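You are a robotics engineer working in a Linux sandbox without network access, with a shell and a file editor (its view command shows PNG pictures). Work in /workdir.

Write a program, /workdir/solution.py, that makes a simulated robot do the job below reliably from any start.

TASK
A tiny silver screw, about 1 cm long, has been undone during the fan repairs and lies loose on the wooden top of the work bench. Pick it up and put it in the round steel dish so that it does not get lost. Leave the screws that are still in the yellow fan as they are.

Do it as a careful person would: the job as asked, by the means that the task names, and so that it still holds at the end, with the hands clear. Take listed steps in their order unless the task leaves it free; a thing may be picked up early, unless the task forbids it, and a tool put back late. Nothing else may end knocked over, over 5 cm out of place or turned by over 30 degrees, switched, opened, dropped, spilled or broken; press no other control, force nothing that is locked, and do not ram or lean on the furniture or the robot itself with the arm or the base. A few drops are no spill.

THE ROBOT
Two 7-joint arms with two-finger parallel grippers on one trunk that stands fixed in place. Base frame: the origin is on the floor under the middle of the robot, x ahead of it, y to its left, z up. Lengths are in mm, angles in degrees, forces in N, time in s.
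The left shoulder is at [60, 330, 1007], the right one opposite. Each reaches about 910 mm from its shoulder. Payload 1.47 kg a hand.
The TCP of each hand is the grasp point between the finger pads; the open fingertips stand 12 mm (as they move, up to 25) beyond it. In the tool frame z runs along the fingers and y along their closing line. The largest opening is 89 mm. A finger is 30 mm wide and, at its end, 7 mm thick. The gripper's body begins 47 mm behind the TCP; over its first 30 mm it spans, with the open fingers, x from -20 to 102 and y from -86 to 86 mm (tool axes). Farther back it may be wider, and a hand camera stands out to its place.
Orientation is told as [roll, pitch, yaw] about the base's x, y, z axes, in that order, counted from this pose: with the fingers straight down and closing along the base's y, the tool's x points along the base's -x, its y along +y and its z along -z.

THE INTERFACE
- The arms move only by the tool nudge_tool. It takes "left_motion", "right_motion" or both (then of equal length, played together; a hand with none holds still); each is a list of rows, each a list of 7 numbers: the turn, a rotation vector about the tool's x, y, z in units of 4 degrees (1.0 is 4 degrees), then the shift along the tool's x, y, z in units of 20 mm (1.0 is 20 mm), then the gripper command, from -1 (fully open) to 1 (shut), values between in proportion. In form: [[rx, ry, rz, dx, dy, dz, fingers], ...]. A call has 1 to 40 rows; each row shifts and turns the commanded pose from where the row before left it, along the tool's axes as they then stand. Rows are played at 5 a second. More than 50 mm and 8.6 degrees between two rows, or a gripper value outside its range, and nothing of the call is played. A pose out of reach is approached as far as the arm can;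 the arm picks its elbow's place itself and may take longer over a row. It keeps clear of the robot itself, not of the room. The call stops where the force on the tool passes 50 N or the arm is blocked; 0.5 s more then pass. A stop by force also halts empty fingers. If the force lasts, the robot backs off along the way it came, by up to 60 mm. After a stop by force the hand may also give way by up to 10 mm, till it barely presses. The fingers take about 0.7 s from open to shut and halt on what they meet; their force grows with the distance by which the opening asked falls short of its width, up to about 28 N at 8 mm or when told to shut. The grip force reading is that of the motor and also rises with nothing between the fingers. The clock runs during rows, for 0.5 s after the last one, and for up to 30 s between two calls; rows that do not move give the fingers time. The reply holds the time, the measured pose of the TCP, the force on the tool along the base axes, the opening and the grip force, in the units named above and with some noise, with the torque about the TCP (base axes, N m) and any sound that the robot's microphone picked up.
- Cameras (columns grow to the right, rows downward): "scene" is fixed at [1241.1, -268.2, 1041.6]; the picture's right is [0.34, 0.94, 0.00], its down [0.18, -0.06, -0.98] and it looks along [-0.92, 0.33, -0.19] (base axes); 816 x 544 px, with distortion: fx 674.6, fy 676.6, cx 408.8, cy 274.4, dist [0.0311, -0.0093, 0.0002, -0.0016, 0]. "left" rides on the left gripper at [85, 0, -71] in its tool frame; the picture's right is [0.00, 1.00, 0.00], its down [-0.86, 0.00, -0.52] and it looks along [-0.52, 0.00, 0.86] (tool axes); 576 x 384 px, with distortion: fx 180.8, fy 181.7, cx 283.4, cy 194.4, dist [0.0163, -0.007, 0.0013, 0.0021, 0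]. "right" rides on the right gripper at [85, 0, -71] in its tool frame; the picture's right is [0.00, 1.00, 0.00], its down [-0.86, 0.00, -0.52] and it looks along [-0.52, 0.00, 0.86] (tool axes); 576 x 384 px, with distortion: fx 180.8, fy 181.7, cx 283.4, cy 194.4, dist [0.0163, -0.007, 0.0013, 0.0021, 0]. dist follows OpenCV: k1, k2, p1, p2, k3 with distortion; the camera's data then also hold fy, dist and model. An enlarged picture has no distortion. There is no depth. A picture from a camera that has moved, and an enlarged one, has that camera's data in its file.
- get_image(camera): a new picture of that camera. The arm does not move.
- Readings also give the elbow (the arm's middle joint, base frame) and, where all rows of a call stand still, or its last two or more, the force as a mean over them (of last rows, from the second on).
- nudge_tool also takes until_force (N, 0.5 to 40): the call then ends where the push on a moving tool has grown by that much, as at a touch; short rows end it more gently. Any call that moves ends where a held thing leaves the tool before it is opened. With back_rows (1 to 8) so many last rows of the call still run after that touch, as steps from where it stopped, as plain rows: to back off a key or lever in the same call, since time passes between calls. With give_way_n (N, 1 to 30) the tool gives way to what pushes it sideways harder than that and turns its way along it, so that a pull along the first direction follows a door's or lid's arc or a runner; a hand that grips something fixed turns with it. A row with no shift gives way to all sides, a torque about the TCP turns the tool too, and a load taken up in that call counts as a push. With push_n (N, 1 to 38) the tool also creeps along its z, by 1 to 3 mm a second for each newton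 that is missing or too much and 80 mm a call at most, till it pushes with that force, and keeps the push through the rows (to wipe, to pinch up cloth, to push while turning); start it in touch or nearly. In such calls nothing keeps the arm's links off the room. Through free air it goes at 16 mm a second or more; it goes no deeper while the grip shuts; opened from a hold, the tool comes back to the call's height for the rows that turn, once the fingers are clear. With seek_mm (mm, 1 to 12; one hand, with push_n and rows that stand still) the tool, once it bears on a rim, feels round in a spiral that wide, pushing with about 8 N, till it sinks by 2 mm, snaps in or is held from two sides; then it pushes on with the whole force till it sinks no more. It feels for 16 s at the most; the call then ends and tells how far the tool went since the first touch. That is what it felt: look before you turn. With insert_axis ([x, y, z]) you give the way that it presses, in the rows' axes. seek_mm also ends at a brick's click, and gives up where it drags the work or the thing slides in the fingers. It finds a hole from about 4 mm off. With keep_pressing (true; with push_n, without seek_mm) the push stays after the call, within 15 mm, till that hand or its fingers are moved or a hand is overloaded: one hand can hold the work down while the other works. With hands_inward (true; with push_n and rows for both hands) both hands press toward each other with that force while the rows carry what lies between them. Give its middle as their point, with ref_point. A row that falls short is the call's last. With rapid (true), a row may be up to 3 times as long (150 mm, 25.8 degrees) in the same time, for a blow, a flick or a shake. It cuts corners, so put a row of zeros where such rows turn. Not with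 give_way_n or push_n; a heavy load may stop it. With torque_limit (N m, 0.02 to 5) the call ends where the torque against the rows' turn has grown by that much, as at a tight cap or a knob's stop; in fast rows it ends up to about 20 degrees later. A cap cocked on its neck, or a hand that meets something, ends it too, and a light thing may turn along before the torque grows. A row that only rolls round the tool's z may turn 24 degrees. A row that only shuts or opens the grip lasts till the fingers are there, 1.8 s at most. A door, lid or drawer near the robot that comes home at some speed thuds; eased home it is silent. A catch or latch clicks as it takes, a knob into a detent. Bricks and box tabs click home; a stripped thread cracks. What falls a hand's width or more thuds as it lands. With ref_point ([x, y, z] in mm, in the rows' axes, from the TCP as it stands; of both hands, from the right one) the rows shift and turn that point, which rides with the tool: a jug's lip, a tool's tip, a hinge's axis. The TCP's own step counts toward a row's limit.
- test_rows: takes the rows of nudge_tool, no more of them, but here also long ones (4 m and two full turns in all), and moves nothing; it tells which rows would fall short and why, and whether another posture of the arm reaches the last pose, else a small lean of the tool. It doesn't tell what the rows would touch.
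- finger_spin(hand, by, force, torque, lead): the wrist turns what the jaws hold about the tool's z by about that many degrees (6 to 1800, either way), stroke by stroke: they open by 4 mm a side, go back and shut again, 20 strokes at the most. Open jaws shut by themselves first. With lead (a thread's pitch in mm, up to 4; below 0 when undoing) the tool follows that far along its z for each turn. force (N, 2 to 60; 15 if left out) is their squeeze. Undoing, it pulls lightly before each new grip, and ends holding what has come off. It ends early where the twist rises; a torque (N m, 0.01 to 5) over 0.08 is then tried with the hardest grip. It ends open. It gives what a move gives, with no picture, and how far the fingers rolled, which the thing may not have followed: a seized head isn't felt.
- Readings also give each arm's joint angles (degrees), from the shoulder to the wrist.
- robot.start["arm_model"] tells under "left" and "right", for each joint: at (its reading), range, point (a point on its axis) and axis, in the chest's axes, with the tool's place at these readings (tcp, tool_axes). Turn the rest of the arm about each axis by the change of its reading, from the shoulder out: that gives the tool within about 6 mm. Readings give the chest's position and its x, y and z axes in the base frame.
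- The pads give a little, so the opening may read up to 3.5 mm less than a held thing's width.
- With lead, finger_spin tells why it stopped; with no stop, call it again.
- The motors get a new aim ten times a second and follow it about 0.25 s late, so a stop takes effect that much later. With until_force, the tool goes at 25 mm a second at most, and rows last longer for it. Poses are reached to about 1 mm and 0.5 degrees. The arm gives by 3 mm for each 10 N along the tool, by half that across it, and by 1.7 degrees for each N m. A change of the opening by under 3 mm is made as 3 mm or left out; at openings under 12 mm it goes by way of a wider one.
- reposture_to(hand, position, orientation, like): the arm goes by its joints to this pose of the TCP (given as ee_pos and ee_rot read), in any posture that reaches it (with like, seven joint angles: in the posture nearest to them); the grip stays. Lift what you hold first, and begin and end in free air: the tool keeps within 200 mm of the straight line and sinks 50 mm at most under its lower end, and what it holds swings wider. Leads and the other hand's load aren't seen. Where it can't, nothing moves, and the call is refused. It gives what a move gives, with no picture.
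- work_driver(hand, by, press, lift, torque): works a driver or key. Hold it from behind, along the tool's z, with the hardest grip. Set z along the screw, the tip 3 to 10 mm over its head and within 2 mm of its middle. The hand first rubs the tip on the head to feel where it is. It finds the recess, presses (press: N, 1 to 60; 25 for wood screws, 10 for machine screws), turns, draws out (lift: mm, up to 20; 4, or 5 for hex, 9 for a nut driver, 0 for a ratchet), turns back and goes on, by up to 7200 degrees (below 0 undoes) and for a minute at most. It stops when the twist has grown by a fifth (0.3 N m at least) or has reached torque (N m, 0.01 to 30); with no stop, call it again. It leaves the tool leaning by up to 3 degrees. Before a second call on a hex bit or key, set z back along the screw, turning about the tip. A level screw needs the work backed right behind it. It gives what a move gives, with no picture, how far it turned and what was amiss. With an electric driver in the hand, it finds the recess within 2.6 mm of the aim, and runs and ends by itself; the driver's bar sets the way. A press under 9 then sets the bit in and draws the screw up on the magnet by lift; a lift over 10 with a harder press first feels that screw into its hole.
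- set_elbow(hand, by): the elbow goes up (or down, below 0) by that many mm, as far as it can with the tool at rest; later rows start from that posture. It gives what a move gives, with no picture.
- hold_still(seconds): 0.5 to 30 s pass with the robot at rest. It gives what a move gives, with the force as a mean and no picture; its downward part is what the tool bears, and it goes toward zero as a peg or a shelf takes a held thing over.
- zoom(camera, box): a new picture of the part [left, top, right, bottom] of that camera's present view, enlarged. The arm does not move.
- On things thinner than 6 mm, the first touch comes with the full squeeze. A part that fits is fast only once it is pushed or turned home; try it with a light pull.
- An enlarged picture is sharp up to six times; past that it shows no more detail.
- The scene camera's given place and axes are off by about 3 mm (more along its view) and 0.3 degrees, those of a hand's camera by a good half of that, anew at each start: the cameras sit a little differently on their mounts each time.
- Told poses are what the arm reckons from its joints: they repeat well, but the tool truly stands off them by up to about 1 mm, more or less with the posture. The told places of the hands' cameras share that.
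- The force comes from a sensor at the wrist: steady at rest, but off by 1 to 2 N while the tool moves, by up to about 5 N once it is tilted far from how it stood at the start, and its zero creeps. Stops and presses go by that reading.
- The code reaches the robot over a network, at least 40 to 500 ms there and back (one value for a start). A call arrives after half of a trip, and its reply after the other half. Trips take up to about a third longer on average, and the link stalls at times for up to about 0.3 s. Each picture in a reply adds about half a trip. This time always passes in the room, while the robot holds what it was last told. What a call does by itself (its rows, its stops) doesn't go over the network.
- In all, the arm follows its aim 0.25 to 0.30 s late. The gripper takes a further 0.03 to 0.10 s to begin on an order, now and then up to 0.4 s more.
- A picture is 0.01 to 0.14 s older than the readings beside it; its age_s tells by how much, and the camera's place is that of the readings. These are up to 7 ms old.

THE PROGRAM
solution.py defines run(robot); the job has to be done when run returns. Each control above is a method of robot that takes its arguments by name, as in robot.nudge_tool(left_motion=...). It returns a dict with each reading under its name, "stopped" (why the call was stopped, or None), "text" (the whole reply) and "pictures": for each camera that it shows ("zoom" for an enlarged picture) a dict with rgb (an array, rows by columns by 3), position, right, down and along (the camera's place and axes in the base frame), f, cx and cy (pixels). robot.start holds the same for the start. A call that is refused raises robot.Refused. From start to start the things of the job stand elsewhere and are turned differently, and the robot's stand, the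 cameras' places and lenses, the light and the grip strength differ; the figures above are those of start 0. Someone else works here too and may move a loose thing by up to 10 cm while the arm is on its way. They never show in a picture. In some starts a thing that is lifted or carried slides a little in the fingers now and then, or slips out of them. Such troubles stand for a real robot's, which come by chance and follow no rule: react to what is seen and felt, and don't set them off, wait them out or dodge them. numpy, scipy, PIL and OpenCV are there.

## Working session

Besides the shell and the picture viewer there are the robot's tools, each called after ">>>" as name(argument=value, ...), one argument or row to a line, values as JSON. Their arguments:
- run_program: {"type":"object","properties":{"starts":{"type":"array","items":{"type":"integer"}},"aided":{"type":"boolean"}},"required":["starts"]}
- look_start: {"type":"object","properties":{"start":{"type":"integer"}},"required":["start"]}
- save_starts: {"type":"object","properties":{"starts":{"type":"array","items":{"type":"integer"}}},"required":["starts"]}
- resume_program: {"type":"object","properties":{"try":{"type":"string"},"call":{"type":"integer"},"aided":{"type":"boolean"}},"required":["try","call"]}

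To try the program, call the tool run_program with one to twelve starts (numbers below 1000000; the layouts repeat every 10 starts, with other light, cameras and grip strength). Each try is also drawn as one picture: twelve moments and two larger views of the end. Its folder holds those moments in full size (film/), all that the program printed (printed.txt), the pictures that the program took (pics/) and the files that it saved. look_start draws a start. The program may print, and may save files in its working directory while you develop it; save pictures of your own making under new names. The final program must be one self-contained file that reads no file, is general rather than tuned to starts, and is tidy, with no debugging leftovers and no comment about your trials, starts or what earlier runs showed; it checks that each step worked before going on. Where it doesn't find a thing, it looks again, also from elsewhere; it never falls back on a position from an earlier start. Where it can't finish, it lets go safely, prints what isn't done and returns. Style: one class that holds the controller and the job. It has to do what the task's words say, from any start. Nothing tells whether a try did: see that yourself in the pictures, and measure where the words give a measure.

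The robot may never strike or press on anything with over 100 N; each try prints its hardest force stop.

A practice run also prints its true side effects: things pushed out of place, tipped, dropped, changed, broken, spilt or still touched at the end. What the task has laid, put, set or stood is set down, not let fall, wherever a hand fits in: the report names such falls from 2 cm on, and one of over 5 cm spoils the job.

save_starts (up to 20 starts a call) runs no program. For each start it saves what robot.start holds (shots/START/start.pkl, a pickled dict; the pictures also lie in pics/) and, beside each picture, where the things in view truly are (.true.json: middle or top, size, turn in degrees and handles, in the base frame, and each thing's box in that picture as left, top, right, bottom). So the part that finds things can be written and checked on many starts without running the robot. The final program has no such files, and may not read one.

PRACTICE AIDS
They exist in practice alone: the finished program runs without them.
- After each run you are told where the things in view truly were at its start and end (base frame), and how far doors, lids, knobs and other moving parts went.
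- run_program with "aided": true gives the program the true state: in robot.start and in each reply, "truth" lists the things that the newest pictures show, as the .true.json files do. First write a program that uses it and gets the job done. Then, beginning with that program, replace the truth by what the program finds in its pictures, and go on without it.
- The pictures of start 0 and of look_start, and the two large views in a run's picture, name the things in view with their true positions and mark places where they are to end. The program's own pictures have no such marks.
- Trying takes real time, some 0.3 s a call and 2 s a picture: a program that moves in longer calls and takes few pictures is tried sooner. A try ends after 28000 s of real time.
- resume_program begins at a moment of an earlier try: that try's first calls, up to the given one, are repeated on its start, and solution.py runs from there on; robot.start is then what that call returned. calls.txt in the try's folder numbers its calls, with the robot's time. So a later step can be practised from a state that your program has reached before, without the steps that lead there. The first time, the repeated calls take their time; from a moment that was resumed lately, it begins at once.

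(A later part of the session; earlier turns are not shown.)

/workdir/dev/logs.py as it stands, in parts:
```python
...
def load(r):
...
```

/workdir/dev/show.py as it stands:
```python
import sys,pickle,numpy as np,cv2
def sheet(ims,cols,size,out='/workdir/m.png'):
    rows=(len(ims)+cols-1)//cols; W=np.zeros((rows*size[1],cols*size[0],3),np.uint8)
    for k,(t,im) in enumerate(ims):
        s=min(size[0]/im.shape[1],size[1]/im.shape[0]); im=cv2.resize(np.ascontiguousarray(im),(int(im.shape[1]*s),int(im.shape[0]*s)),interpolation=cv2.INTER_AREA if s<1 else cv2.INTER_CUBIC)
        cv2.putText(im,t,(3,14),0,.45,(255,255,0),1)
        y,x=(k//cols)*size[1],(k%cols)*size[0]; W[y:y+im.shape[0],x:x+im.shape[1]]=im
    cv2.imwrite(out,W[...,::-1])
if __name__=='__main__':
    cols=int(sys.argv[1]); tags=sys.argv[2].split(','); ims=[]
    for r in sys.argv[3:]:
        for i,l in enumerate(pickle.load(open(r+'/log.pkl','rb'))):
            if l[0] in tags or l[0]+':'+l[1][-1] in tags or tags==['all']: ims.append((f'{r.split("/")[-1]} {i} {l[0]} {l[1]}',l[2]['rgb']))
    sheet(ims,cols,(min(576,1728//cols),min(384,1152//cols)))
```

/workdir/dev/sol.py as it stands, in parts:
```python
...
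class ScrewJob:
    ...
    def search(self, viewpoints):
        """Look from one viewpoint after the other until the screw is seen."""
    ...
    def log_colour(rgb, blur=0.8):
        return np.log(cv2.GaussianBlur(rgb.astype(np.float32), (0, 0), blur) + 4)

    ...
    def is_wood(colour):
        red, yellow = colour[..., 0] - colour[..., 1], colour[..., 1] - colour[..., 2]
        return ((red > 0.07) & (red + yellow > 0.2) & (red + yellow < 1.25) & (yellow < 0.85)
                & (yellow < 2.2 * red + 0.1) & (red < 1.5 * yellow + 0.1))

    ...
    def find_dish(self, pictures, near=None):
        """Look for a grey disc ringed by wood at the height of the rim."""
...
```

View /workdir/runs/015_start100/film.png

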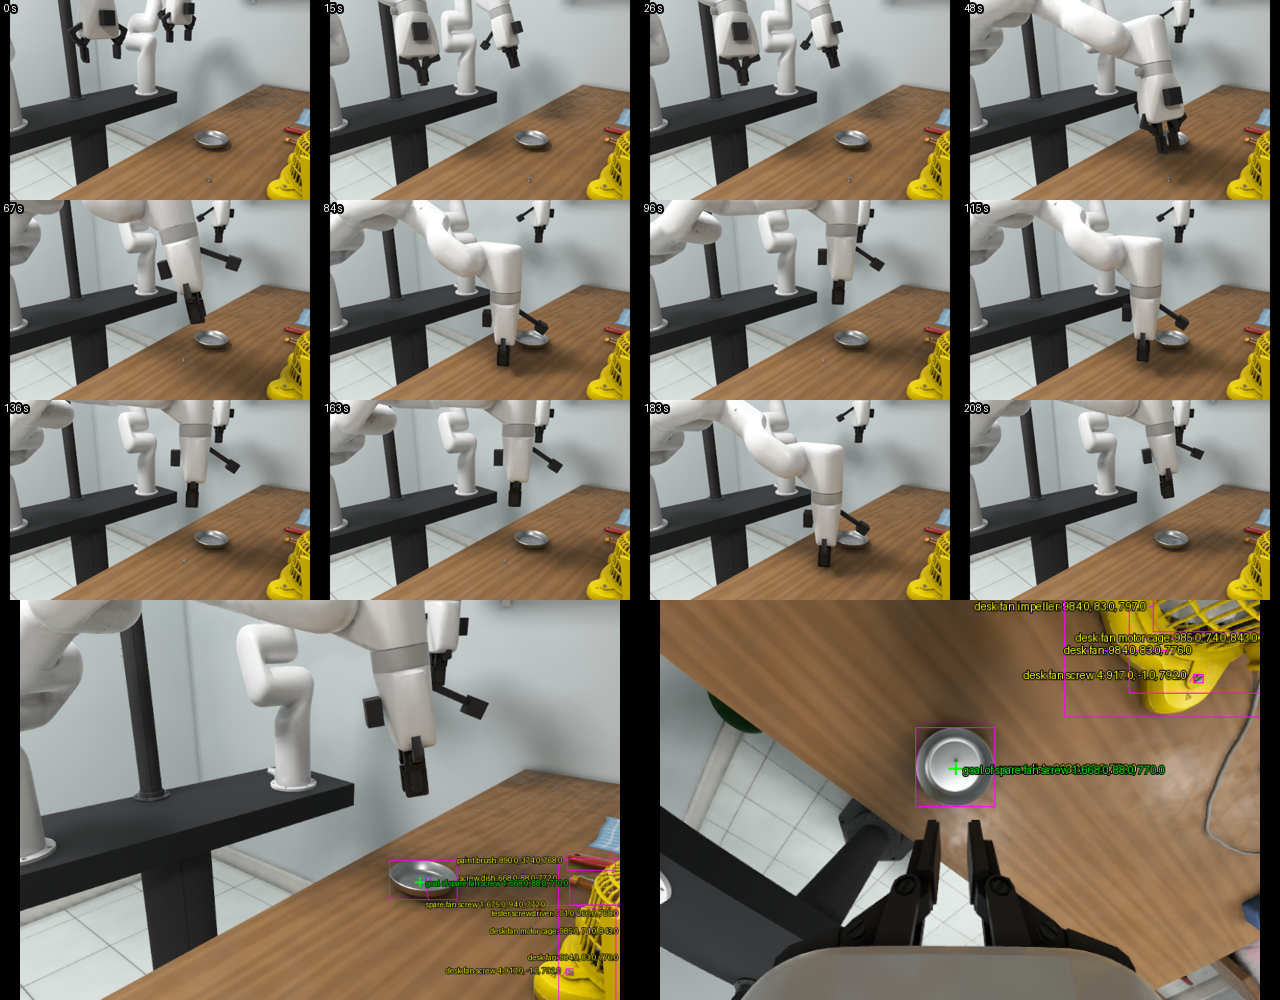

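```bash
cd /workdir/runs/015_start100; ls; ls pics | wc -l; ls pics | head -8; awk '{printf "%s:%s:%s ", $1,$2,substr($4,1,1)}' calls.txt; echo; head -c 600 calls.txt
```

```text
calls.txt
film
film.png
pics
printed.txt
solution.py
196
000_left.json
000_left.png
000_right.json
000_right.png
000_scene.json
000_scene.png
006_scene.json
006_scene.png
1:3.0:r 2:5.0:n 3:7.0:r 4:9.0:n 5:9.6:g 6:10.2:g 7:10.9:g 8:14.0:z 9:14.7:z 10:15.4:z 11:16.1:z 12:16.8:z 13:17.7:g 14:18.4:z 15:19.0:z 16:19.7:z 17:20.3:z 18:21.0:z 19:21.8:z 20:22.6:z 21:23.4:z 22:24.2:g 23:24.9:z 24:25.6:z 25:26.4:z 26:27.1:z 27:27.8:z 28:28.4:z 29:29.3:z 30:30.0:z 31:33.8:n 32:35.4:n 33:38.9:n 34:43.5:n 35:47.7:n 36:48.2:g 37:49.3:z 38:50.1:z 39:52.7:n 40:53.1:z 41:61.8:n 42:62.3:g 43:63.4:g 44:64.1:z 45:64.9:z 46:65.5:z 47:66.2:z 48:66.9:z 49:67.6:z 50:68.3:z 51:69.1:z 52:69.9:z 53:71.7:n 54:73.8:n 55:74.2:g 56:75.3:z 57:76.1:z 58:78.8:n 59:79.2:z 60:81.0:n 61:84.1:n 62:85.5:n 63:85.9:z 64:88.1:n 65:91.0:n 66:93.0:n 67:95.6:n 68:96.1:g 69:97.2:g 70:97.9:z 71:98.6:z 72:99.3:z 73:100.0:z 74:100.7:z 75:101.4:z 76:102.1:z 77:102.8:z 78:105.0:n 79:108.3:n 80:108.7:g 81:109.9:z 82:110.6:z 83:113.1:n 84:113.6:z 85:115.4:n 86:118.4:n 87:119.9:n 88:120.4:z 89:122.5:n 90:125.2:n 91:126.8:n 92:129.2:n 93:129.7:g 94:130.7:g 95:131.3:z 96:132.1:z 97:132.7:z 98:133.3:z 99:134.1:z 100:134.8:z 101:135.5:z 102:136.2:z 103:138.1:n 104:140.2:n 105:140.6:g 106:141.8:z 107:142.5:z 108:145.2:n 109:145.7:z 110:147.5:n 111:150.5:n 112:151.9:n 113:152.3:z 114:154.5:n 115:157.3:n 116:159.2:n 117:161.5:n 118:162.0:g 119:163.1:g 120:163.8:z 121:164.5:z 122:165.2:z 123:165.8:z 124:166.4:z 125:167.1:z 126:167.8:z 127:168.5:z 128:170.6:n 129:172.4:n 130:172.9:g 131:174.1:z 132:174.9:z 133:177.5:n 134:177.9:z 135:179.7:n 136:182.8:n 137:184.2:n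 138:184.7:z 139:186.8:n 140:190.1:n 141:193.1:n 142:193.6:g 143:198.0:n 144:199.4:n 145:199.8:g 146:201.7:n 147:204.5:n 148:204.9:g 149:205.7:z 150:207.8:n 
1 3.0 s reposture_to
2 5.0 s nudge_tool
3 7.0 s reposture_to
4 9.0 s nudge_tool
5 9.6 s get_image
6 10.2 s get_image
7 10.9 s get_image
8 14.0 s zoom
9 14.7 s zoom
10 15.4 s zoom
11 16.1 s zoom
12 16.8 s zoom
13 17.7 s get_image
14 18.4 s zoom
15 19.0 s zoom
16 19.7 s zoom
17 20.3 s zoom
18 21.0 s zoom
19 21.8 s zoom
20 22.6 s zoom
21 23.4 s zoom
22 24.2 s get_image
23 24.9 s zoom
24 25.6 s zoom
25 26.4 s zoom
26 27.1 s zoom
27 27.8 s zoom
28 28.4 s zoom
29 29.3 s zoom
30 30.0 s zoom
31 33.8 s nudge_tool
32 35.4 s nudge_tool
33 38.9 s nudge_tool
34 43.5 s nudge_tool
35 47.7 s nudge_tool
36 48.
```

```bash
cd /workdir/dev; python - <<'E'
import glob,re,collections,cv2
from show import sheet
C=collections.Counter()
for f in sorted(glob.glob('/workdir/runs/0*/printed.txt')):
    L=open(f).read().splitlines(); out=[]
    for i,l in enumerate(L):
        m=re.search(r'grasp True ([\d.]+)',l)
        if m:
            w=float(m.group(1)); slip=i+1<len(L) and 'left the tool' in L[i+1]
            k='shank' if w<4 else 'head' if w<8 else 'long'
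            C[k,slip]+=1; out.append(f"{w}{'*' if slip else ''}")
    if any('*' in o for o in out): print(f.split('/')[-2],out)
print(C)
d='/workdir/runs/015_start100/pics/'
fs=[glob.glob(d+f'{n:03d}_*.png')[0] for n in (38,40,63,88,113,138)]
sheet([(f[-18:],cv2.imread(f)[...,::-1]) for f in fs],3,(400,267))
E
```

```text
007_start30 ['6.8', '7.3', '6.8', '1.6*']
007_start33 ['2.1*', '2.1', '7.3*', '6.6*', '6.6']
010_start40 ['6.8', '6.8', '7.2', '2.0*', '2.0*', '2.0*', '2.0']
011_start46 ['6.8', '1.9*', '1.9']
012_start50 ['6.6*', '2.1*', '2.4']
012_start53 ['1.9*', '1.9*', '1.9']
012_start57 ['2.1*', '2.1']
013_start61 ['2.0*', '2.4', '7.2']
014_start78 ['6.9*', '7.1']
Counter({('head', False): 60, ('shank', False): 16, ('shank', True): 11, ('head', True): 4, ('long', False): 1})Traceback (most recent call last):
  File "<stdin>", line 15, in <module>
IndexError: list index out of range
```

>>> run_program(
  starts=[1110,2111,3112,4113,5114,6115,7116,8117,9118,10119,11120,12121],
)

```text
start 1110: the program ran to its end; ended at 55 s after 56 calls; force stops 0; side effects: none; picture: runs/016_start1110/film.png
truly, at the start (base frame, mm): spare fan screw 1 middle [776.0, -65.0, 765.0], turned 127.0 degrees; screw dish middle [668.0, 88.0, 772.0], turned 23.0 degrees
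truly, at the end (base frame, mm): spare fan screw 1 middle [665.0, 94.0, 769.0], turned 70.0 degrees; screw dish middle [669.0, 88.0, 772.0], turned 23.0 degrees; desk fan screw 4 middle [917.0, -1.0, 792.0], turned 7.0 degrees; desk fan switch middle [976.0, 97.0, 905.0], slid to 0.0 (shut 0.0, open 12.0); tester screwdriver middle [901.0, 266.0, 768.0], turned -3.0 degrees; desk fan motor cage middle [985.0, 74.0, 843.0], turned 7.0 degrees; desk fan impeller middle [984.0, 84.0, 797.0], turned to -0.0 degrees (shut 0.0, open 360.0); desk fan middle [984.0, 84.0, 776.0], turned 7.0 degrees; tool drawer middle [721.0, 350.0, 644.0], slid to 0.0 (shut 0.0, open 320.0); paint brush middle [890.0, 374.0, 768.0], turned 12.0 degrees
truly, parts that move: tool drawer slides from 0 (shut) to 320 (open) mm: 0 at the start, 0 to 0 on the way, 0 at the end; spares drawer slides from 0 (shut) to 320 (open) mm: 0 at the start, 0 to 0 on the way, 0 at the end; desk fan impeller turns from 0 (shut) to 360 (open) degrees: -0 at the start, -0 to -0 on the way, -0 at the end; desk fan switch slides from 0 (shut) to 12 (open) mm: 0 at the start, 0 to 0 on the way, 0 at the end
The screw is in the dish.

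start 2111: the program ran to its end; ended at 65 s after 57 calls; force stops 0; side effects: none; picture: runs/016_start2111/film.png
truly, at the start (base frame, mm): spare fan screw 1 middle [828.0, -109.0, 765.0], turned -3.0 degrees; screw dish middle [659.0, 184.0, 772.0], turned 118.0 degrees
truly, at the end (base frame, mm): spare fan screw 1 middle [656.0, 185.0, 773.0], turned 20.0 degrees; screw dish middle [659.0, 184.0, 772.0], turned 118.0 degrees; desk fan screw 1 middle [917.0, 102.0, 792.0], turned 6.0 degrees; tester screwdriver middle [920.0, 218.0, 768.0], turned -4.0 degrees; tool drawer middle [741.0, 305.0, 644.0], slid to 0.0 (shut 0.0, open 320.0); desk fan switch middle [992.0, 47.0, 905.0], slid to 0.0 (shut 0.0, open 12.0); desk fan screw 4 middle [931.0, -49.0, 792.0], turned 6.0 degrees; paint brush middle [911.0, 327.0, 768.0], turned 11.0 degrees; desk fan motor cage middle [1001.0, 25.0, 843.0], turned 6.0 degrees; desk fan impeller middle [1000.0, 34.0, 797.0], turned to -0.0 degrees (shut 0.0, open 360.0); desk fan middle [1000.0, 34.0, 776.0], turned 6.0 degrees
truly, parts that move: tool drawer slides from 0 (shut) to 320 (open) mm: 0 at the start, 0 to 0 on the way, 0 at the end; spares drawer slides from 0 (shut) to 320 (open) mm: 0 at the start, 0 to 0 on the way, 0 at the end; desk fan impeller turns from 0 (shut) to 360 (open) degrees: -0 at the start, -0 to -0 on the way, -0 at the end; desk fan switch slides from 0 (shut) to 12 (open) mm: 0 at the start, 0 to 0 on the way, 0 at the end
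The screw is in the dish.

start 3112: the program ran to its end; ended at 62 s after 59 calls; force stops 0; side effects: none; picture: runs/016_start3112/film.png
truly, at the start (base frame, mm): spare fan screw 1 middle [588.0, 38.0, 765.0], turned -101.0 degrees; screw dish middle [693.0, -88.0, 772.0], turned 139.0 degrees
truly, at the end (base frame, mm): spare fan screw 1 middle [690.0, -87.0, 773.0], turned -115.0 degrees; screw dish middle [693.0, -88.0, 772.0], turned 139.0 degrees; desk fan switch middle [957.0, -72.0, 905.0], slid to 0.0 (shut 0.0, open 12.0); desk fan motor cage middle [963.0, -96.0, 843.0], turned 0.0 degrees; desk fan impeller middle [963.0, -86.0, 797.0], turned to -0.0 degrees (shut 0.0, open 360.0); tester screwdriver middle [901.0, 105.0, 768.0], turned -10.0 degrees; desk fan middle [963.0, -86.0, 776.0], turned 0.0 degrees; desk fan cord middle [944.0, -365.0, 784.0]; paint brush middle [902.0, 213.0, 768.0], turned 5.0 degrees; tool drawer middle [732.0, 208.0, 644.0], slid to 0.0 (shut 0.0, open 320.0); desk fan plug middle [953.0, -368.0, 767.0], turned 100.0 degrees
truly, parts that move: tool drawer slides from 0 (shut) to 320 (open) mm: 0 at the start, 0 to 0 on the way, 0 at the end; desk fan switch slides from 0 (shut) to 12 (open) mm: 0 at the start, 0 to 0 on the way, 0 at the end; desk fan impeller turns from 0 (shut) to 360 (open) degrees: -0 at the start, -0 to -0 on the way, -0 at the end
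The screw is in the dish.

start 4113: the program ran to its end; ended at 70 s after 57 calls; force stops 0; side effects: none; picture: runs/016_start4113/film.png
truly, at the start (base frame, mm): spare fan screw 1 middle [663.0, 7.0, 765.0], turned 77.0 degrees; screw dish middle [680.0, 280.0, 772.0], turned 173.0 degrees
truly, at the end (base frame, mm): spare fan screw 1 middle [679.0, 285.0, 773.0], turned 109.0 degrees; screw dish middle [680.0, 280.0, 772.0], turned 173.0 degrees; paint brush middle [896.0, 225.0, 768.0], turned 8.0 degrees; dust cloth middle [882.0, 402.0, 761.0], its own corners [[768.0, 492.0, 761.0], [789.0, 297.0, 761.0], [986.0, 316.0, 761.0], [965.0, 511.0, 761.0]], 100% lying open; tester screwdriver middle [899.0, 117.0, 768.0], turned -7.0 degrees; desk fan screw 1 middle [889.0, 1.0, 792.0], turned 3.0 degrees; desk fan switch middle [962.0, -58.0, 905.0], slid to 0.0 (shut 0.0, open 12.0)
truly, parts that move: tool drawer slides from 0 (shut) to 320 (open) mm: 0 at the start, 0 to 0 on the way, 0 at the end; desk fan impeller turns from 0 (shut) to 360 (open) degrees: -0 at the start, -0 to -0 on the way, -0 at the end; desk fan switch slides from 0 (shut) to 12 (open) mm: 0 at the start, 0 to 0 on the way, 0 at the end; spares drawer slides from 0 (shut) to 320 (open) mm: 0 at the start, 0 to 0 on the way, 0 at the end; spray bottle trigger turns from 0 (shut) to 20 (open) degrees: -0 at the start, -0 to -0 on the way, -0 at the end
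The screw is in the dish.

start 5114: the program ran to its end; ended at 54 s after 56 calls; force stops 0; side effects: none; picture: runs/016_start5114/film.png
truly, at the start (base frame, mm): spare fan screw 1 middle [705.0, -258.0, 765.0], turned 105.0 degrees; screw dish middle [674.0, 20.0, 772.0], turned 100.0 degrees
truly, at the end (base frame, mm): spare fan screw 1 middle [674.0, 19.0, 773.0], turned 126.0 degrees; screw dish middle [674.0, 20.0, 772.0], turned 100.0 degrees; desk fan switch middle [936.0, -22.0, 905.0], slid to 0.0 (shut 0.0, open 12.0); tester screwdriver middle [875.0, 154.0, 768.0], turned -8.0 degrees; desk fan motor cage middle [943.0, -45.0, 843.0], turned 2.0 degrees; desk fan impeller middle [943.0, -36.0, 797.0], turned to -0.0 degrees (shut 0.0, open 360.0); desk fan middle [943.0, -36.0, 776.0], turned 2.0 degrees; paint brush middle [873.0, 262.0, 768.0], turned 7.0 degrees; tool drawer middle [702.0, 252.0, 644.0], slid to 0.0 (shut 0.0, open 320.0)
truly, parts that move: tool drawer slides from 0 (shut) to 320 (open) mm: 0 at the start, 0 to 0 on the way, 0 at the end; spares drawer slides from 0 (shut) to 320 (open) mm: 0 at the start, 0 to 0 on the way, 0 at the end; desk fan impeller turns from 0 (shut) to 360 (open) degrees: -0 at the start, -0 to -0 on the way, -0 at the end; desk fan switch slides from 0 (shut) to 12 (open) mm: 0 at the start, 0 to 0 on the way, 0 at the end
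The screw is in the dish.

start 6115: the program ran to its end; ended at 84 s after 56 calls; force stops 0; side effects: none; picture: runs/016_start6115/film.png
truly, at the start (base frame, mm): spare fan screw 1 middle [641.0, -302.0, 765.0], turned -90.0 degrees; screw dish middle [628.0, 169.0, 772.0], turned -79.0 degrees
truly, at the end (base frame, mm): spare fan screw 1 middle [632.0, 172.0, 769.0], turned -82.0 degrees; screw dish middle [628.0, 169.0, 772.0], turned -79.0 degrees; tool drawer middle [775.0, 207.0, 644.0], slid to 0.0 (shut 0.0, open 320.0); tester screwdriver middle [947.0, 109.0, 768.0], turned -8.0 degrees; paint brush middle [945.0, 217.0, 768.0], turned 7.0 degrees; dust cloth middle [933.0, 394.0, 761.0], its own corners [[820.0, 485.0, 761.0], [839.0, 290.0, 761.0], [1036.0, 308.0, 761.0], [1018.0, 503.0, 761.0]], 100% lying open
truly, parts that move: tool drawer slides from 0 (shut) to 320 (open) mm: 0 at the start, 0 to 0 on the way, 0 at the end; spares drawer slides from 0 (shut) to 320 (open) mm: 0 at the start, 0 to 0 on the way, 0 at the end; desk fan impeller turns from 0 (shut) to 360 (open) degrees: -0 at the start, -0 to -0 on the way, -0 at the end; desk fan switch slides from 0 (shut) to 12 (open) mm: 0 at the start, 0 to 0 on the way, 0 at the end
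The screw is in the dish.

start 7116: the program ran to its end; ended at 110 s after 126 calls; force stops 0; side effects: none; picture: runs/016_start7116/film.png
truly, at the start (base frame, mm): spare fan screw 1 middle [528.0, 32.0, 765.0], turned -147.0 degrees; screw dish middle [643.0, 237.0, 772.0], turned 170.0 degrees
truly, at the end (base frame, mm): 
truly, parts that move: tool drawer slides from 0 (shut) to 320 (open) mm: 0 at the start, 0 to 0 on the way, 0 at the end; spares drawer slides from 0 (shut) to 320 (open) mm: 0 at the start, 0 to 0 on the way, 0 at the end; desk fan impeller turns from 0 (shut) to 360 (open) degrees: -0 at the start, -0 to -0 on the way, -0 at the end; desk fan switch slides from 0 (shut) to 12 (open) mm: 0 at the start, 0 to 0 on the way, 0 at the end
The screw is in the dish.

start 8117: the program ran to its end; ended at 113 s after 101 calls; force stops 0; side effects: none; picture: runs/016_start8117/film.png
truly, at the start (base frame, mm): spare fan screw 1 middle [621.0, 71.0, 765.0], turned 72.0 degrees; screw dish middle [663.0, 258.0, 772.0], turned -69.0 degrees
truly, at the end (base frame, mm): spare fan screw 1 middle [664.0, 257.0, 772.0], turned 39.0 degrees; screw dish middle [663.0, 258.0, 772.0], turned -69.0 degrees; tester screwdriver middle [940.0, 113.0, 768.0], turned -9.0 degrees; paint brush middle [939.0, 222.0, 768.0], turned 6.0 degrees; dust cloth middle [929.0, 399.0, 761.0], its own corners [[817.0, 491.0, 761.0], [834.0, 295.0, 761.0], [1031.0, 311.0, 761.0], [1015.0, 506.0, 761.0]], 100% lying open
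truly, parts that move: tool drawer slides from 0 (shut) to 320 (open) mm: 0 at the start, 0 to 0 on the way, 0 at the end; desk fan impeller turns from 0 (shut) to 360 (open) degrees: -0 at the start, -0 to -0 on the way, -0 at the end; desk fan switch slides from 0 (shut) to 12 (open) mm: 0 at the start, 0 to 0 on the way, 0 at the end; spares drawer slides from 0 (shut) to 320 (open) mm: 0 at the start, 0 to 0 on the way, 0 at the end
The screw is in the dish.

start 9118: the program ran to its end; ended at 58 s after 56 calls; force stops 0; side effects: none; picture: runs/016_start9118/film.png
truly, at the start (base frame, mm): spare fan screw 1 middle [502.0, -177.0, 765.0], turned -37.0 degrees; screw dish middle [656.0, -36.0, 772.0], turned 0.0 degrees
truly, at the end (base frame, mm): spare fan screw 1 middle [652.0, -37.0, 769.0], turned -5.0 degrees; screw dish middle [656.0, -36.0, 772.0], turned 0.0 degrees; desk fan switch middle [942.0, -84.0, 905.0], slid to 0.0 (shut 0.0, open 12.0); tester screwdriver middle [898.0, 97.0, 768.0], turned -14.0 degrees; desk fan motor cage middle [947.0, -107.0, 843.0], turned -4.0 degrees; desk fan impeller middle [948.0, -98.0, 797.0], turned to -0.0 degrees (shut 0.0, open 360.0); desk fan middle [948.0, -98.0, 776.0], turned -4.0 degrees; paint brush middle [907.0, 205.0, 768.0], turned 1.0 degrees
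truly, parts that move: tool drawer slides from 0 (shut) to 320 (open) mm: 0 at the start, 0 to 0 on the way, 0 at the end; spares drawer slides from 0 (shut) to 320 (open) mm: 0 at the start, 0 to 0 on the way, 0 at the end; desk fan switch slides from 0 (shut) to 12 (open) mm: 0 at the start, 0 to 0 on the way, 0 at the end; desk fan impeller turns from 0 (shut) to 360 (open) degrees: -0 at the start, -0 to -0 on the way, -0 at the end
The screw is in the dish.

start 10119: the program ran to its end; ended at 123 s after 97 calls; force stops 0; side effects: none; picture: runs/016_start10119/film.png
truly, at the start (base frame, mm): spare fan screw 1 middle [640.0, -177.0, 765.0], turned -133.0 degrees; screw dish middle [588.0, -93.0, 772.0], turned -112.0 degrees
truly, at the end (base frame, mm): spare fan screw 1 middle [631.0, -116.0, 773.0], turned -126.0 degrees; screw dish middle [634.0, -117.0, 772.0], turned -113.0 degrees; desk fan screw 1 middle [860.0, -34.0, 792.0], turned -6.0 degrees; desk fan switch middle [924.0, -102.0, 905.0], slid to 0.0 (shut 0.0, open 12.0); desk fan motor cage middle [927.0, -126.0, 843.0], turned -6.0 degrees; desk fan impeller middle [928.0, -117.0, 797.0], turned to -0.0 degrees (shut 0.0, open 360.0); desk fan middle [928.0, -117.0, 776.0], turned -6.0 degrees; tester screwdriver middle [886.0, 79.0, 768.0], turned -16.0 degrees; desk fan cord middle [881.0, -392.0, 784.0]; desk fan plug middle [890.0, -396.0, 767.0], turned 94.0 degrees; tool drawer middle [727.0, 199.0, 644.0], slid to 0.0 (shut 0.0, open 320.0); paint brush middle [898.0, 187.0, 768.0], turned -1.0 degrees
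truly, parts that move: tool drawer slides from 0 (shut) to 320 (open) mm: 0 at the start, 0 to 0 on the way, 0 at the end; spares drawer slides from 0 (shut) to 320 (open) mm: 0 at the start, 0 to 0 on the way, 0 at the end; desk fan switch slides from 0 (shut) to 12 (open) mm: 0 at the start, 0 to 0 on the way, 0 at the end; desk fan impeller turns from 0 (shut) to 360 (open) degrees: -0 at the start, -0 to -0 on the way, -0 at the end
The screw is in the dish.

start 11120: the program ran to its end; ended at 94 s after 74 calls; force stops 0; side effects: none; picture: runs/016_start11120/film.png
truly, at the start (base frame, mm): spare fan screw 1 middle [776.0, -65.0, 765.0], turned 127.0 degrees; screw dish middle [668.0, 88.0, 772.0], turned 23.0 degrees
truly, at the end (base frame, mm): spare fan screw 1 middle [661.0, 81.0, 769.0], turned 133.0 degrees; screw dish middle [668.0, 88.0, 772.0], turned 23.0 degrees; desk fan screw 4 middle [917.0, -1.0, 792.0], turned 7.0 degrees; tester screwdriver middle [901.0, 266.0, 768.0], turned -3.0 degrees; desk fan motor cage middle [985.0, 74.0, 843.0], turned 7.0 degrees; desk fan impeller middle [984.0, 84.0, 797.0], turned to -0.0 degrees (shut 0.0, open 360.0); desk fan middle [984.0, 84.0, 776.0], turned 7.0 degrees; tool drawer middle [721.0, 350.0, 644.0], slid to 0.0 (shut 0.0, open 320.0); paint brush middle [890.0, 374.0, 768.0], turned 12.0 degrees; spares drawer middle [789.0, -236.0, 644.0], slid to 0.0 (shut 0.0, open 320.0)
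truly, parts that move: tool drawer slides from 0 (shut) to 320 (open) mm: 0 at the start, 0 to 0 on the way, 0 at the end; spares drawer slides from 0 (shut) to 320 (open) mm: 0 at the start, 0 to 0 on the way, 0 at the end; desk fan impeller turns from 0 (shut) to 360 (open) degrees: -0 at the start, -0 to -0 on the way, -0 at the end; desk fan switch slides from 0 (shut) to 12 (open) mm: 0 at the start, 0 to 0 on the way, 0 at the end
The screw is in the dish.

start 12121: the program ran to its end; ended at 653 s after 528 calls; force stops 0; side effects: none; picture: runs/016_start12121/film.png
truly, at the start (base frame, mm): spare fan screw 1 middle [828.0, -109.0, 765.0], turned -3.0 degrees; screw dish middle [659.0, 184.0, 772.0], turned 118.0 degrees
truly, at the end (base frame, mm): spare fan screw 1 middle [662.0, 185.0, 772.0], turned 141.0 degrees; screw dish middle [659.0, 184.0, 772.0], turned 118.0 degrees; tester screwdriver middle [920.0, 218.0, 768.0], turned -4.0 degrees; paint brush middle [911.0, 327.0, 768.0], turned 11.0 degrees; desk fan switch middle [992.0, 47.0, 905.0], slid to 0.0 (shut 0.0, open 12.0); desk fan motor cage middle [1001.0, 25.0, 843.0], turned 6.0 degrees; desk fan impeller middle [1000.0, 34.0, 797.0], turned to -0.0 degrees (shut 0.0, open 360.0); desk fan middle [1000.0, 34.0, 776.0], turned 6.0 degrees; dust cloth middle [887.0, 502.0, 761.0], its own corners [[769.0, 586.0, 761.0], [800.0, 392.0, 761.0], [996.0, 423.0, 761.0], [965.0, 616.0, 761.0]], 100% lying open
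truly, parts that move: tool drawer slides from 0 (shut) to 320 (open) mm: 0 at the start, 0 to 0 on the way, 0 at the end; spares drawer slides from 0 (shut) to 320 (open) mm: 0 at the start, 0 to 0 on the way, 0 at the end; desk fan impeller turns from 0 (shut) to 360 (open) degrees: -0 at the start, -0 to -0 on the way, -0 at the end; desk fan switch slides from 0 (shut) to 12 (open) mm: 0 at the start, 0 to 0 on the way, 0 at the end
The screw is in the dish.
```

View /workdir/runs/016_start7116/film.png

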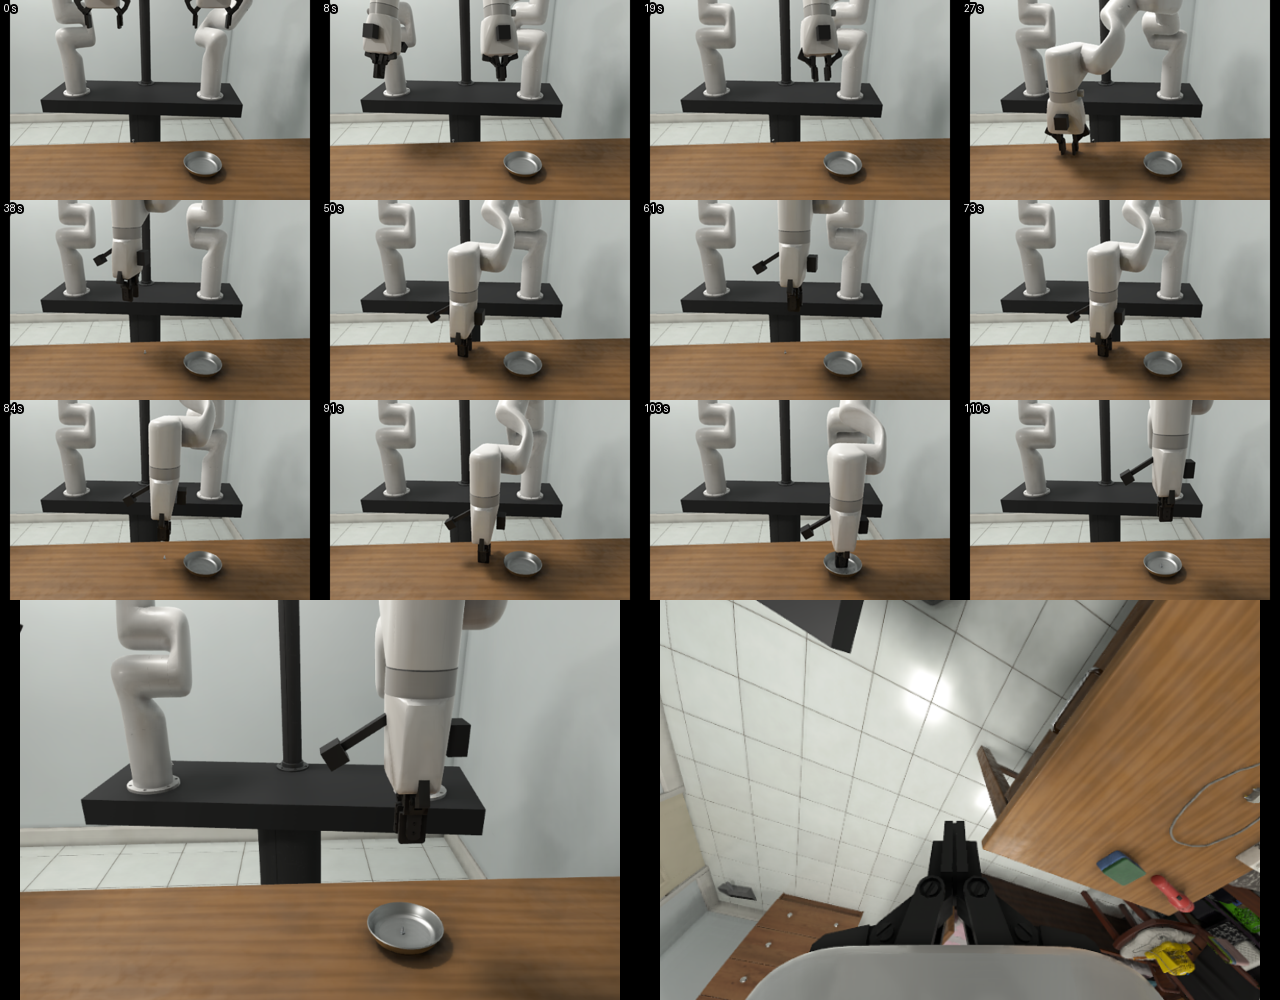

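View /workdir/runs/016_start12121/film.png

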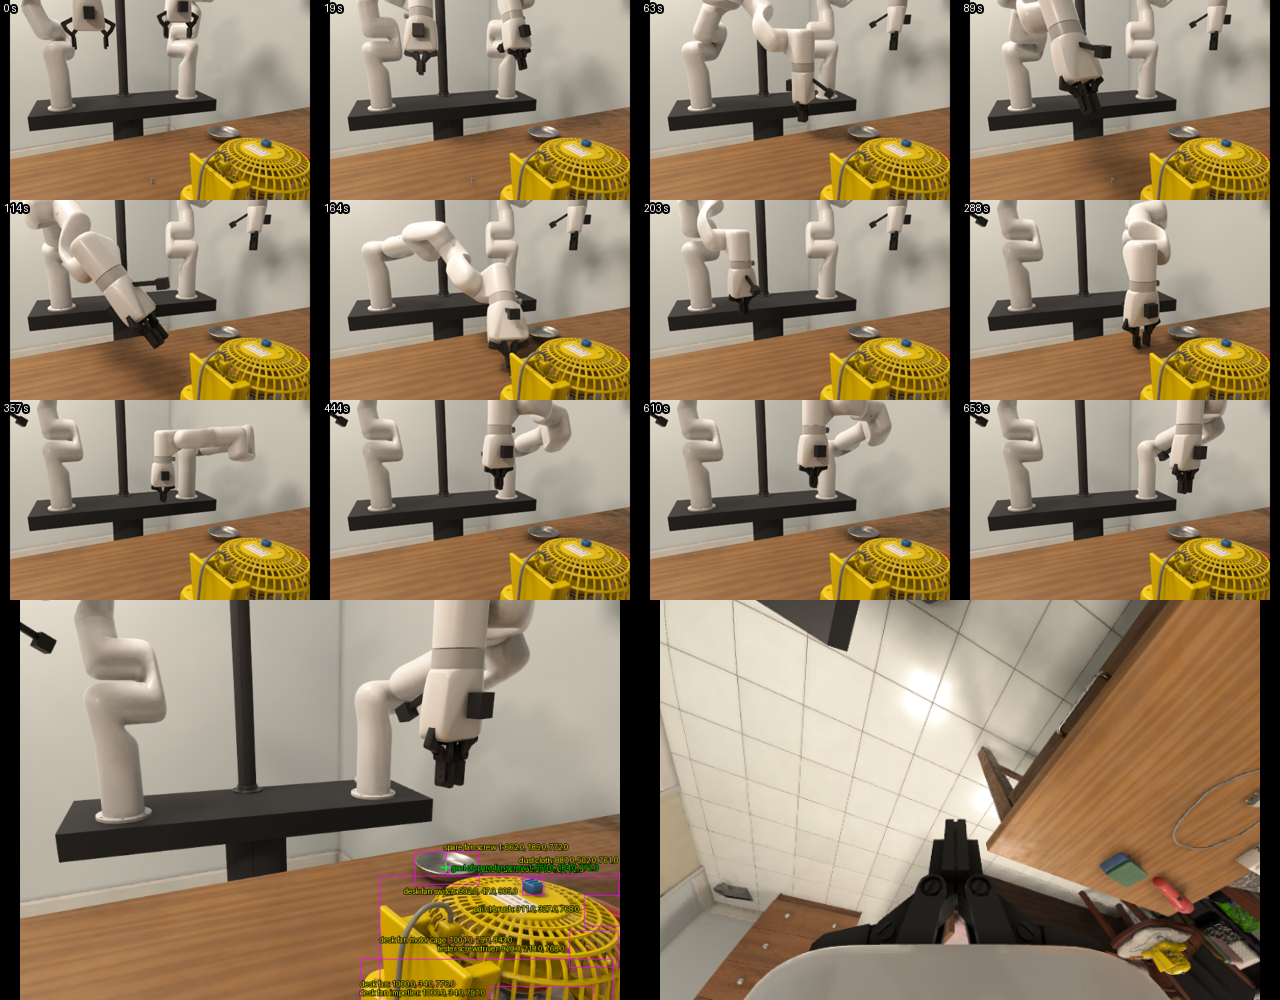

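```bash
cd /workdir; cmp solution.py dev/sol.py && echo same; for s in 7116 10119 12121; do echo == $s; awk '{printf "%s%s", substr($4,1,1), ($1%20==0? "|"$1"|":"")}' runs/016_start$s/calls.txt; echo; done; ls runs/016_start7116/pics | tail -6
```

```text
same
== 7116
rnrngggzzzzzzgzzzzzz|20|zzgzzzzzzzznnnnngzzn|40|znggzzzzzzznngzznznn|60|nznnnnggzzzzzzzzznng|80|zznznnnznnnnggzzzzzz|100|zzznngzznznnnznnngnn|120|gnngzn
== 10119
rnrngggzzzzzgzzzzzzz|20|gzzzzzzzznnnnngzzngz|40|zngzznngnngnngnggzzz|60|zzzzzznngzznznnnznnn|80|gnngnngngnngnngzn
== 12121
rnrngggzzzzzzgzzzzzz|20|zgzzzzzzzznnnnngzznz|40|nnnznnngngngngngnnnn|60|ggzzzzzzzzznngzznzng|80|gzzzzzzzzznngzzngzzn|100|znnnznnnnggzzzzzzzzz|120|nngzzngzzngzznznnnzn|140|nnnggzzzzzzzzznngzzn|160|gzznznnnznnngngngngn|180|gnnnnggzzzzzzzzznngz|200|znznnnznnnnggzzzzzzz|220|znnngzznznnnznnngngn|240|gngngnnnnggzzzzzzzzz|260|nngzznznnnznnngngngn|280|gngnnggzzzzzzzzznngz|300|znznnnznnngngngngngn|320|nnnggzzzzzzzzznngzzn|340|znnnznnnnggzzzzzzzzz|360|nngzznznnnznnngngngn|380|gngnnnnggzzzzzzzzznn|400|gzznznnnznnngngngngn|420|gnnnnggzzzzzzzzznngz|440|znznnnznnngngngngngn|460|nnnggzzzzzzzzznngzzn|480|znnnznnnnggzzzzzzzzz|500|nngzznznnnznnnggggng|520|nngnngzn
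138_left.json
138_left.png
141_left.json
141_left.png
142_zoom.json
142_zoom.png
```

```bash
cd /workdir/dev; python - <<'E'
import glob,cv2,json,numpy as np
from show import sheet
d='/workdir/runs/016_start12121/pics/'
fs=[glob.glob(d+f'{n:03d}_*.png')[0] for n in (47,49,51,53,173,175,177,179,275,277,515,519)]
for f in fs:
    j=json.load(open(f[:-3]+'json')); print(f[-14:],np.round(j['position']).tolist(),np.round(j['along'],2).tolist())
sheet([(f[-14:],cv2.imread(f)[...,::-1]) for f in fs],4,(400,267))
E
```

```text
Traceback (most recent call last):
  File "<stdin>", line 4, in <module>
IndexError: list index out of range
```

```bash
cd /workdir/runs/016_start12121; ls pics | wc -l; ls pics | grep png | tr '\n' ' ' | cut -c1-2500; echo; sed -n 38,62p calls.txt | tr '\n' ';'
```

```text
632
000_left.png 000_right.png 000_scene.png 006_scene.png 007_left.png 008_right.png 009_zoom.png 010_zoom.png 011_zoom.png 012_zoom.png 013_zoom.png 015_zoom.png 016_left.png 017_zoom.png 018_zoom.png 019_zoom.png 020_zoom.png 021_zoom.png 022_zoom.png 023_zoom.png 024_right.png 025_zoom.png 026_zoom.png 028_zoom.png 029_zoom.png 030_zoom.png 031_zoom.png 032_zoom.png 033_zoom.png 042_right.png 043_zoom.png 044_zoom.png 046_zoom.png 051_zoom.png 057_right.png 059_right.png 061_right.png 064_right.png 066_right.png 073_right.png 074_right.png 075_zoom.png 076_zoom.png 077_zoom.png 078_zoom.png 080_zoom.png 081_zoom.png 082_zoom.png 083_zoom.png 084_zoom.png 088_right.png 089_zoom.png 090_zoom.png 092_zoom.png 095_right.png 096_right.png 097_zoom.png 098_zoom.png 099_zoom.png 100_zoom.png 101_zoom.png 102_zoom.png 103_zoom.png 104_zoom.png 105_zoom.png 109_right.png 110_zoom.png 111_zoom.png 114_right.png 115_zoom.png 116_zoom.png 118_zoom.png 123_zoom.png 129_right.png 130_right.png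 131_zoom.png 132_zoom.png 133_zoom.png 134_zoom.png 135_zoom.png 136_zoom.png 137_zoom.png 139_zoom.png 140_zoom.png 143_right.png 144_zoom.png 145_zoom.png 148_right.png 149_zoom.png 150_zoom.png 152_right.png 153_zoom.png 154_zoom.png 156_zoom.png 161_zoom.png 167_right.png 168_right.png 169_zoom.png 170_zoom.png 171_zoom.png 172_zoom.png 173_zoom.png 175_zoom.png 176_zoom.png 177_zoom.png 178_zoom.png 181_right.png 182_zoom.png 183_zoom.png 185_right.png 186_zoom.png 188_zoom.png 190_zoom.png 194_zoom.png 199_right.png 202_right.png 204_right.png 206_right.png 209_right.png 215_right.png 216_right.png 217_zoom.png 218_zoom.png 219_zoom.png 220_zoom.png 221_zoom.png 222_zoom.png 223_zoom.png 224_zoom.png 225_zoom.png 228_right.png 230_zoom.png 231_zoom.png 233_zoom.png 237_zoom.png 243_right.png 244_right.png 245_zoom.png 246_zoom.png 247_zoom.png 248_zoom.png 249_zoom.png 250_zoom.png 251_zoom.png 252_zoom.png 257_left.png 258_zoom.png 259_zoom.png 261_zoom.png 266_zoom.png 270_left.png 273_left.png 275_left.png 277_left.png 279_left.png 285_left.png 286_left.png 287_zoom.png 288_zoom.png 289_zoom.png 290_zoom.png 291_zoom.png 292_zoom.png 293_zoom.png 294_zoom.png 295_zoom.png 298_left.png 299_zoom.png 300_zoom.png 302_zoom.png 307_zoom.png 311_left.png 313_left.png 315_left.png 318_left.png 320_left.png 323_left.png 324_left.png 325_zoom.png 326_zoom.png 327_zoom.png 328_zoom.png 329_zoom.png 330_zoom.png 331_zoom.png 332_zoom.png 333_zoom.png 336_left.png 337_zoom.png 338_zo

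38 44.9 s zoom;39 47.4 s nudge_tool;40 47.7 s zoom;41 49.1 s nudge_tool;42 52.1 s nudge_tool;43 53.3 s nudge_tool;44 53.6 s zoom;45 55.2 s nudge_tool;46 58.1 s nudge_tool;47 62.9 s nudge_tool;48 63.1 s get_image;49 64.6 s nudge_tool;50 64.8 s get_image;51 67.0 s nudge_tool;52 67.2 s get_image;53 69.2 s nudge_tool;54 69.4 s get_image;55 71.0 s nudge_tool;56 71.2 s get_image;57 77.6 s nudge_tool;58 82.0 s nudge_tool;59 83.4 s nudge_tool;60 86.0 s nudge_tool;61 86.2 s get_image;62 87.0 s get_image;
```

```bash
cd /workdir/dev; python - <<'E'
import glob,cv2,json,numpy as np,sys
from show import sheet
from sol import *
d='/workdir/runs/016_start12121/pics/'
fs=[glob.glob(d+f'{n:03d}_*.png')[0] for n in (57,59,61,64,66,199,202,204,270,273,275,277)]
def load(f):
    j=json.load(open(f[:-3]+'json')); p={k:(np.array(v) if isinstance(v,list) else v) for k,v in j.items()}; p['rgb']=cv2.imread(f)[...,::-1].copy(); return p
for f in fs:
    p=load(f); print(f[-14:],np.round(p['position']).tolist(),np.round(p['along'],2).tolist())
sheet([(f[-14:],cv2.imread(f)[...,::-1]) for f in fs],4,(400,267))
print(sorted(p))
E
```

```text
/057_right.png [592.0, 84.0, 890.0] [-0.32, -0.4, -0.86]
/059_right.png [566.0, 84.0, 890.0] [-0.32, -0.41, -0.86]
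/061_right.png [465.0, 76.0, 889.0] [-0.28, -0.44, -0.85]
/064_right.png [396.0, 64.0, 890.0] [-0.24, -0.46, -0.86]
/066_right.png [356.0, 65.0, 890.0] [-0.21, -0.47, -0.86]
/199_right.png [465.0, -134.0, 890.0] [-0.48, -0.2, -0.85]
/202_right.png [250.0, 53.0, 891.0] [-0.27, -0.44, -0.86]
/204_right.png [283.0, 166.0, 889.0] [-0.24, -0.46, -0.86]
s/270_left.png [115.0, 250.0, 892.0] [0.5, 0.09, -0.86]
s/273_left.png [148.0, 180.0, 889.0] [0.51, -0.07, -0.86]
s/275_left.png [152.0, 199.0, 889.0] [0.52, -0.02, -0.85]
s/277_left.png [176.0, 143.0, 889.0] [0.51, -0.09, -0.86]
['age_s', 'along', 'cx', 'cy', 'dist', 'down', 'f', 'fy', 'model', 'position', 'rgb', 'right']
```

View /workdir/m.png

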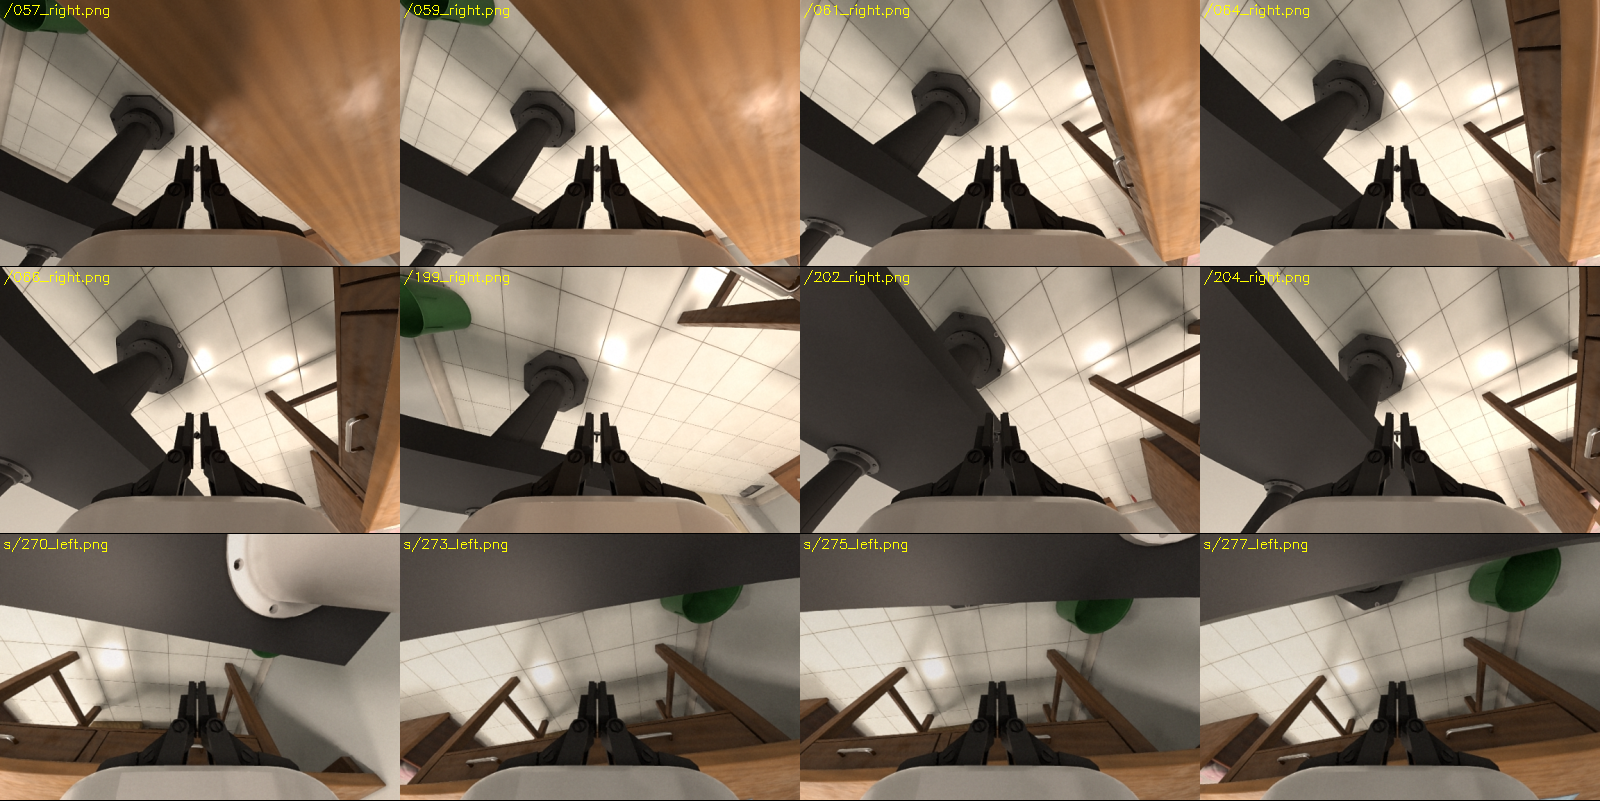

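```bash
cd /workdir/dev; ls ../shots | tr '\n' ' '; cat > rp.py <<'E'
import glob,cv2,json,numpy as np
def load(f):
    j=json.load(open(f[:-3]+'json')); p={k:(np.array(v) if isinstance(v,list) else v) for k,v in j.items()}; p['rgb']=cv2.imread(f)[...,::-1].copy()
    if not f.endswith('scene.png') and 'zoom' not in f:
        # tool pose from the camera mount
        M=np.array([[0,1,0],[-0.857,0,-0.515],[-0.515,0,0.857]])
        axes=np.array([p['right'],p['down'],p['along']]).T@M
        p['tool']=(p['position']-axes@np.array([85,0,-71.]),axes,89. if '000_' in f else 26.)
    return p
E
python - <<'E'
from rp import *
from sol import *
from show import sheet
d='/workdir/runs/016_start12121/pics/'
j=ScrewJob.__new__(ScrewJob); j.bench=760; j.dish_radius=50; j.dish=np.array([659.,184])
ims=[]
for n in ('000_scene','000_left','000_right','007_left','008_right','042_right','057_right','059_right'):
    p=load(d+n+'.png'); c=j.log_colour(p['rgb'])
    r=j.find_dish([p],j.dish); print(n,r,j.dish)
    w=j.is_wood(c); g=(np.ptp(c,axis=2)<0.22)&(c[...,1]>3.5)
    m=(p['rgb']*.5).astype(np.uint8); m[w,0]+=120; m[g,2]+=120
    if n in('000_scene','007_left','042_right','057_right'): ims+= [(n,p['rgb']),(n,m)]
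sheet(ims,4,(400,267))
E
```

```text
0 1 10 11 12 13 14 15 16 17 18 19 2 3 4 5 6 7 8 9 000_scene True [661. 182.]
000_left True [653. 190.]
000_right True [649. 188.]
007_left True [657. 184.]
008_right True [653. 188.]
042_right True [535.  16.]
057_right True [433. 130.]
059_right True [409. 130.]
```

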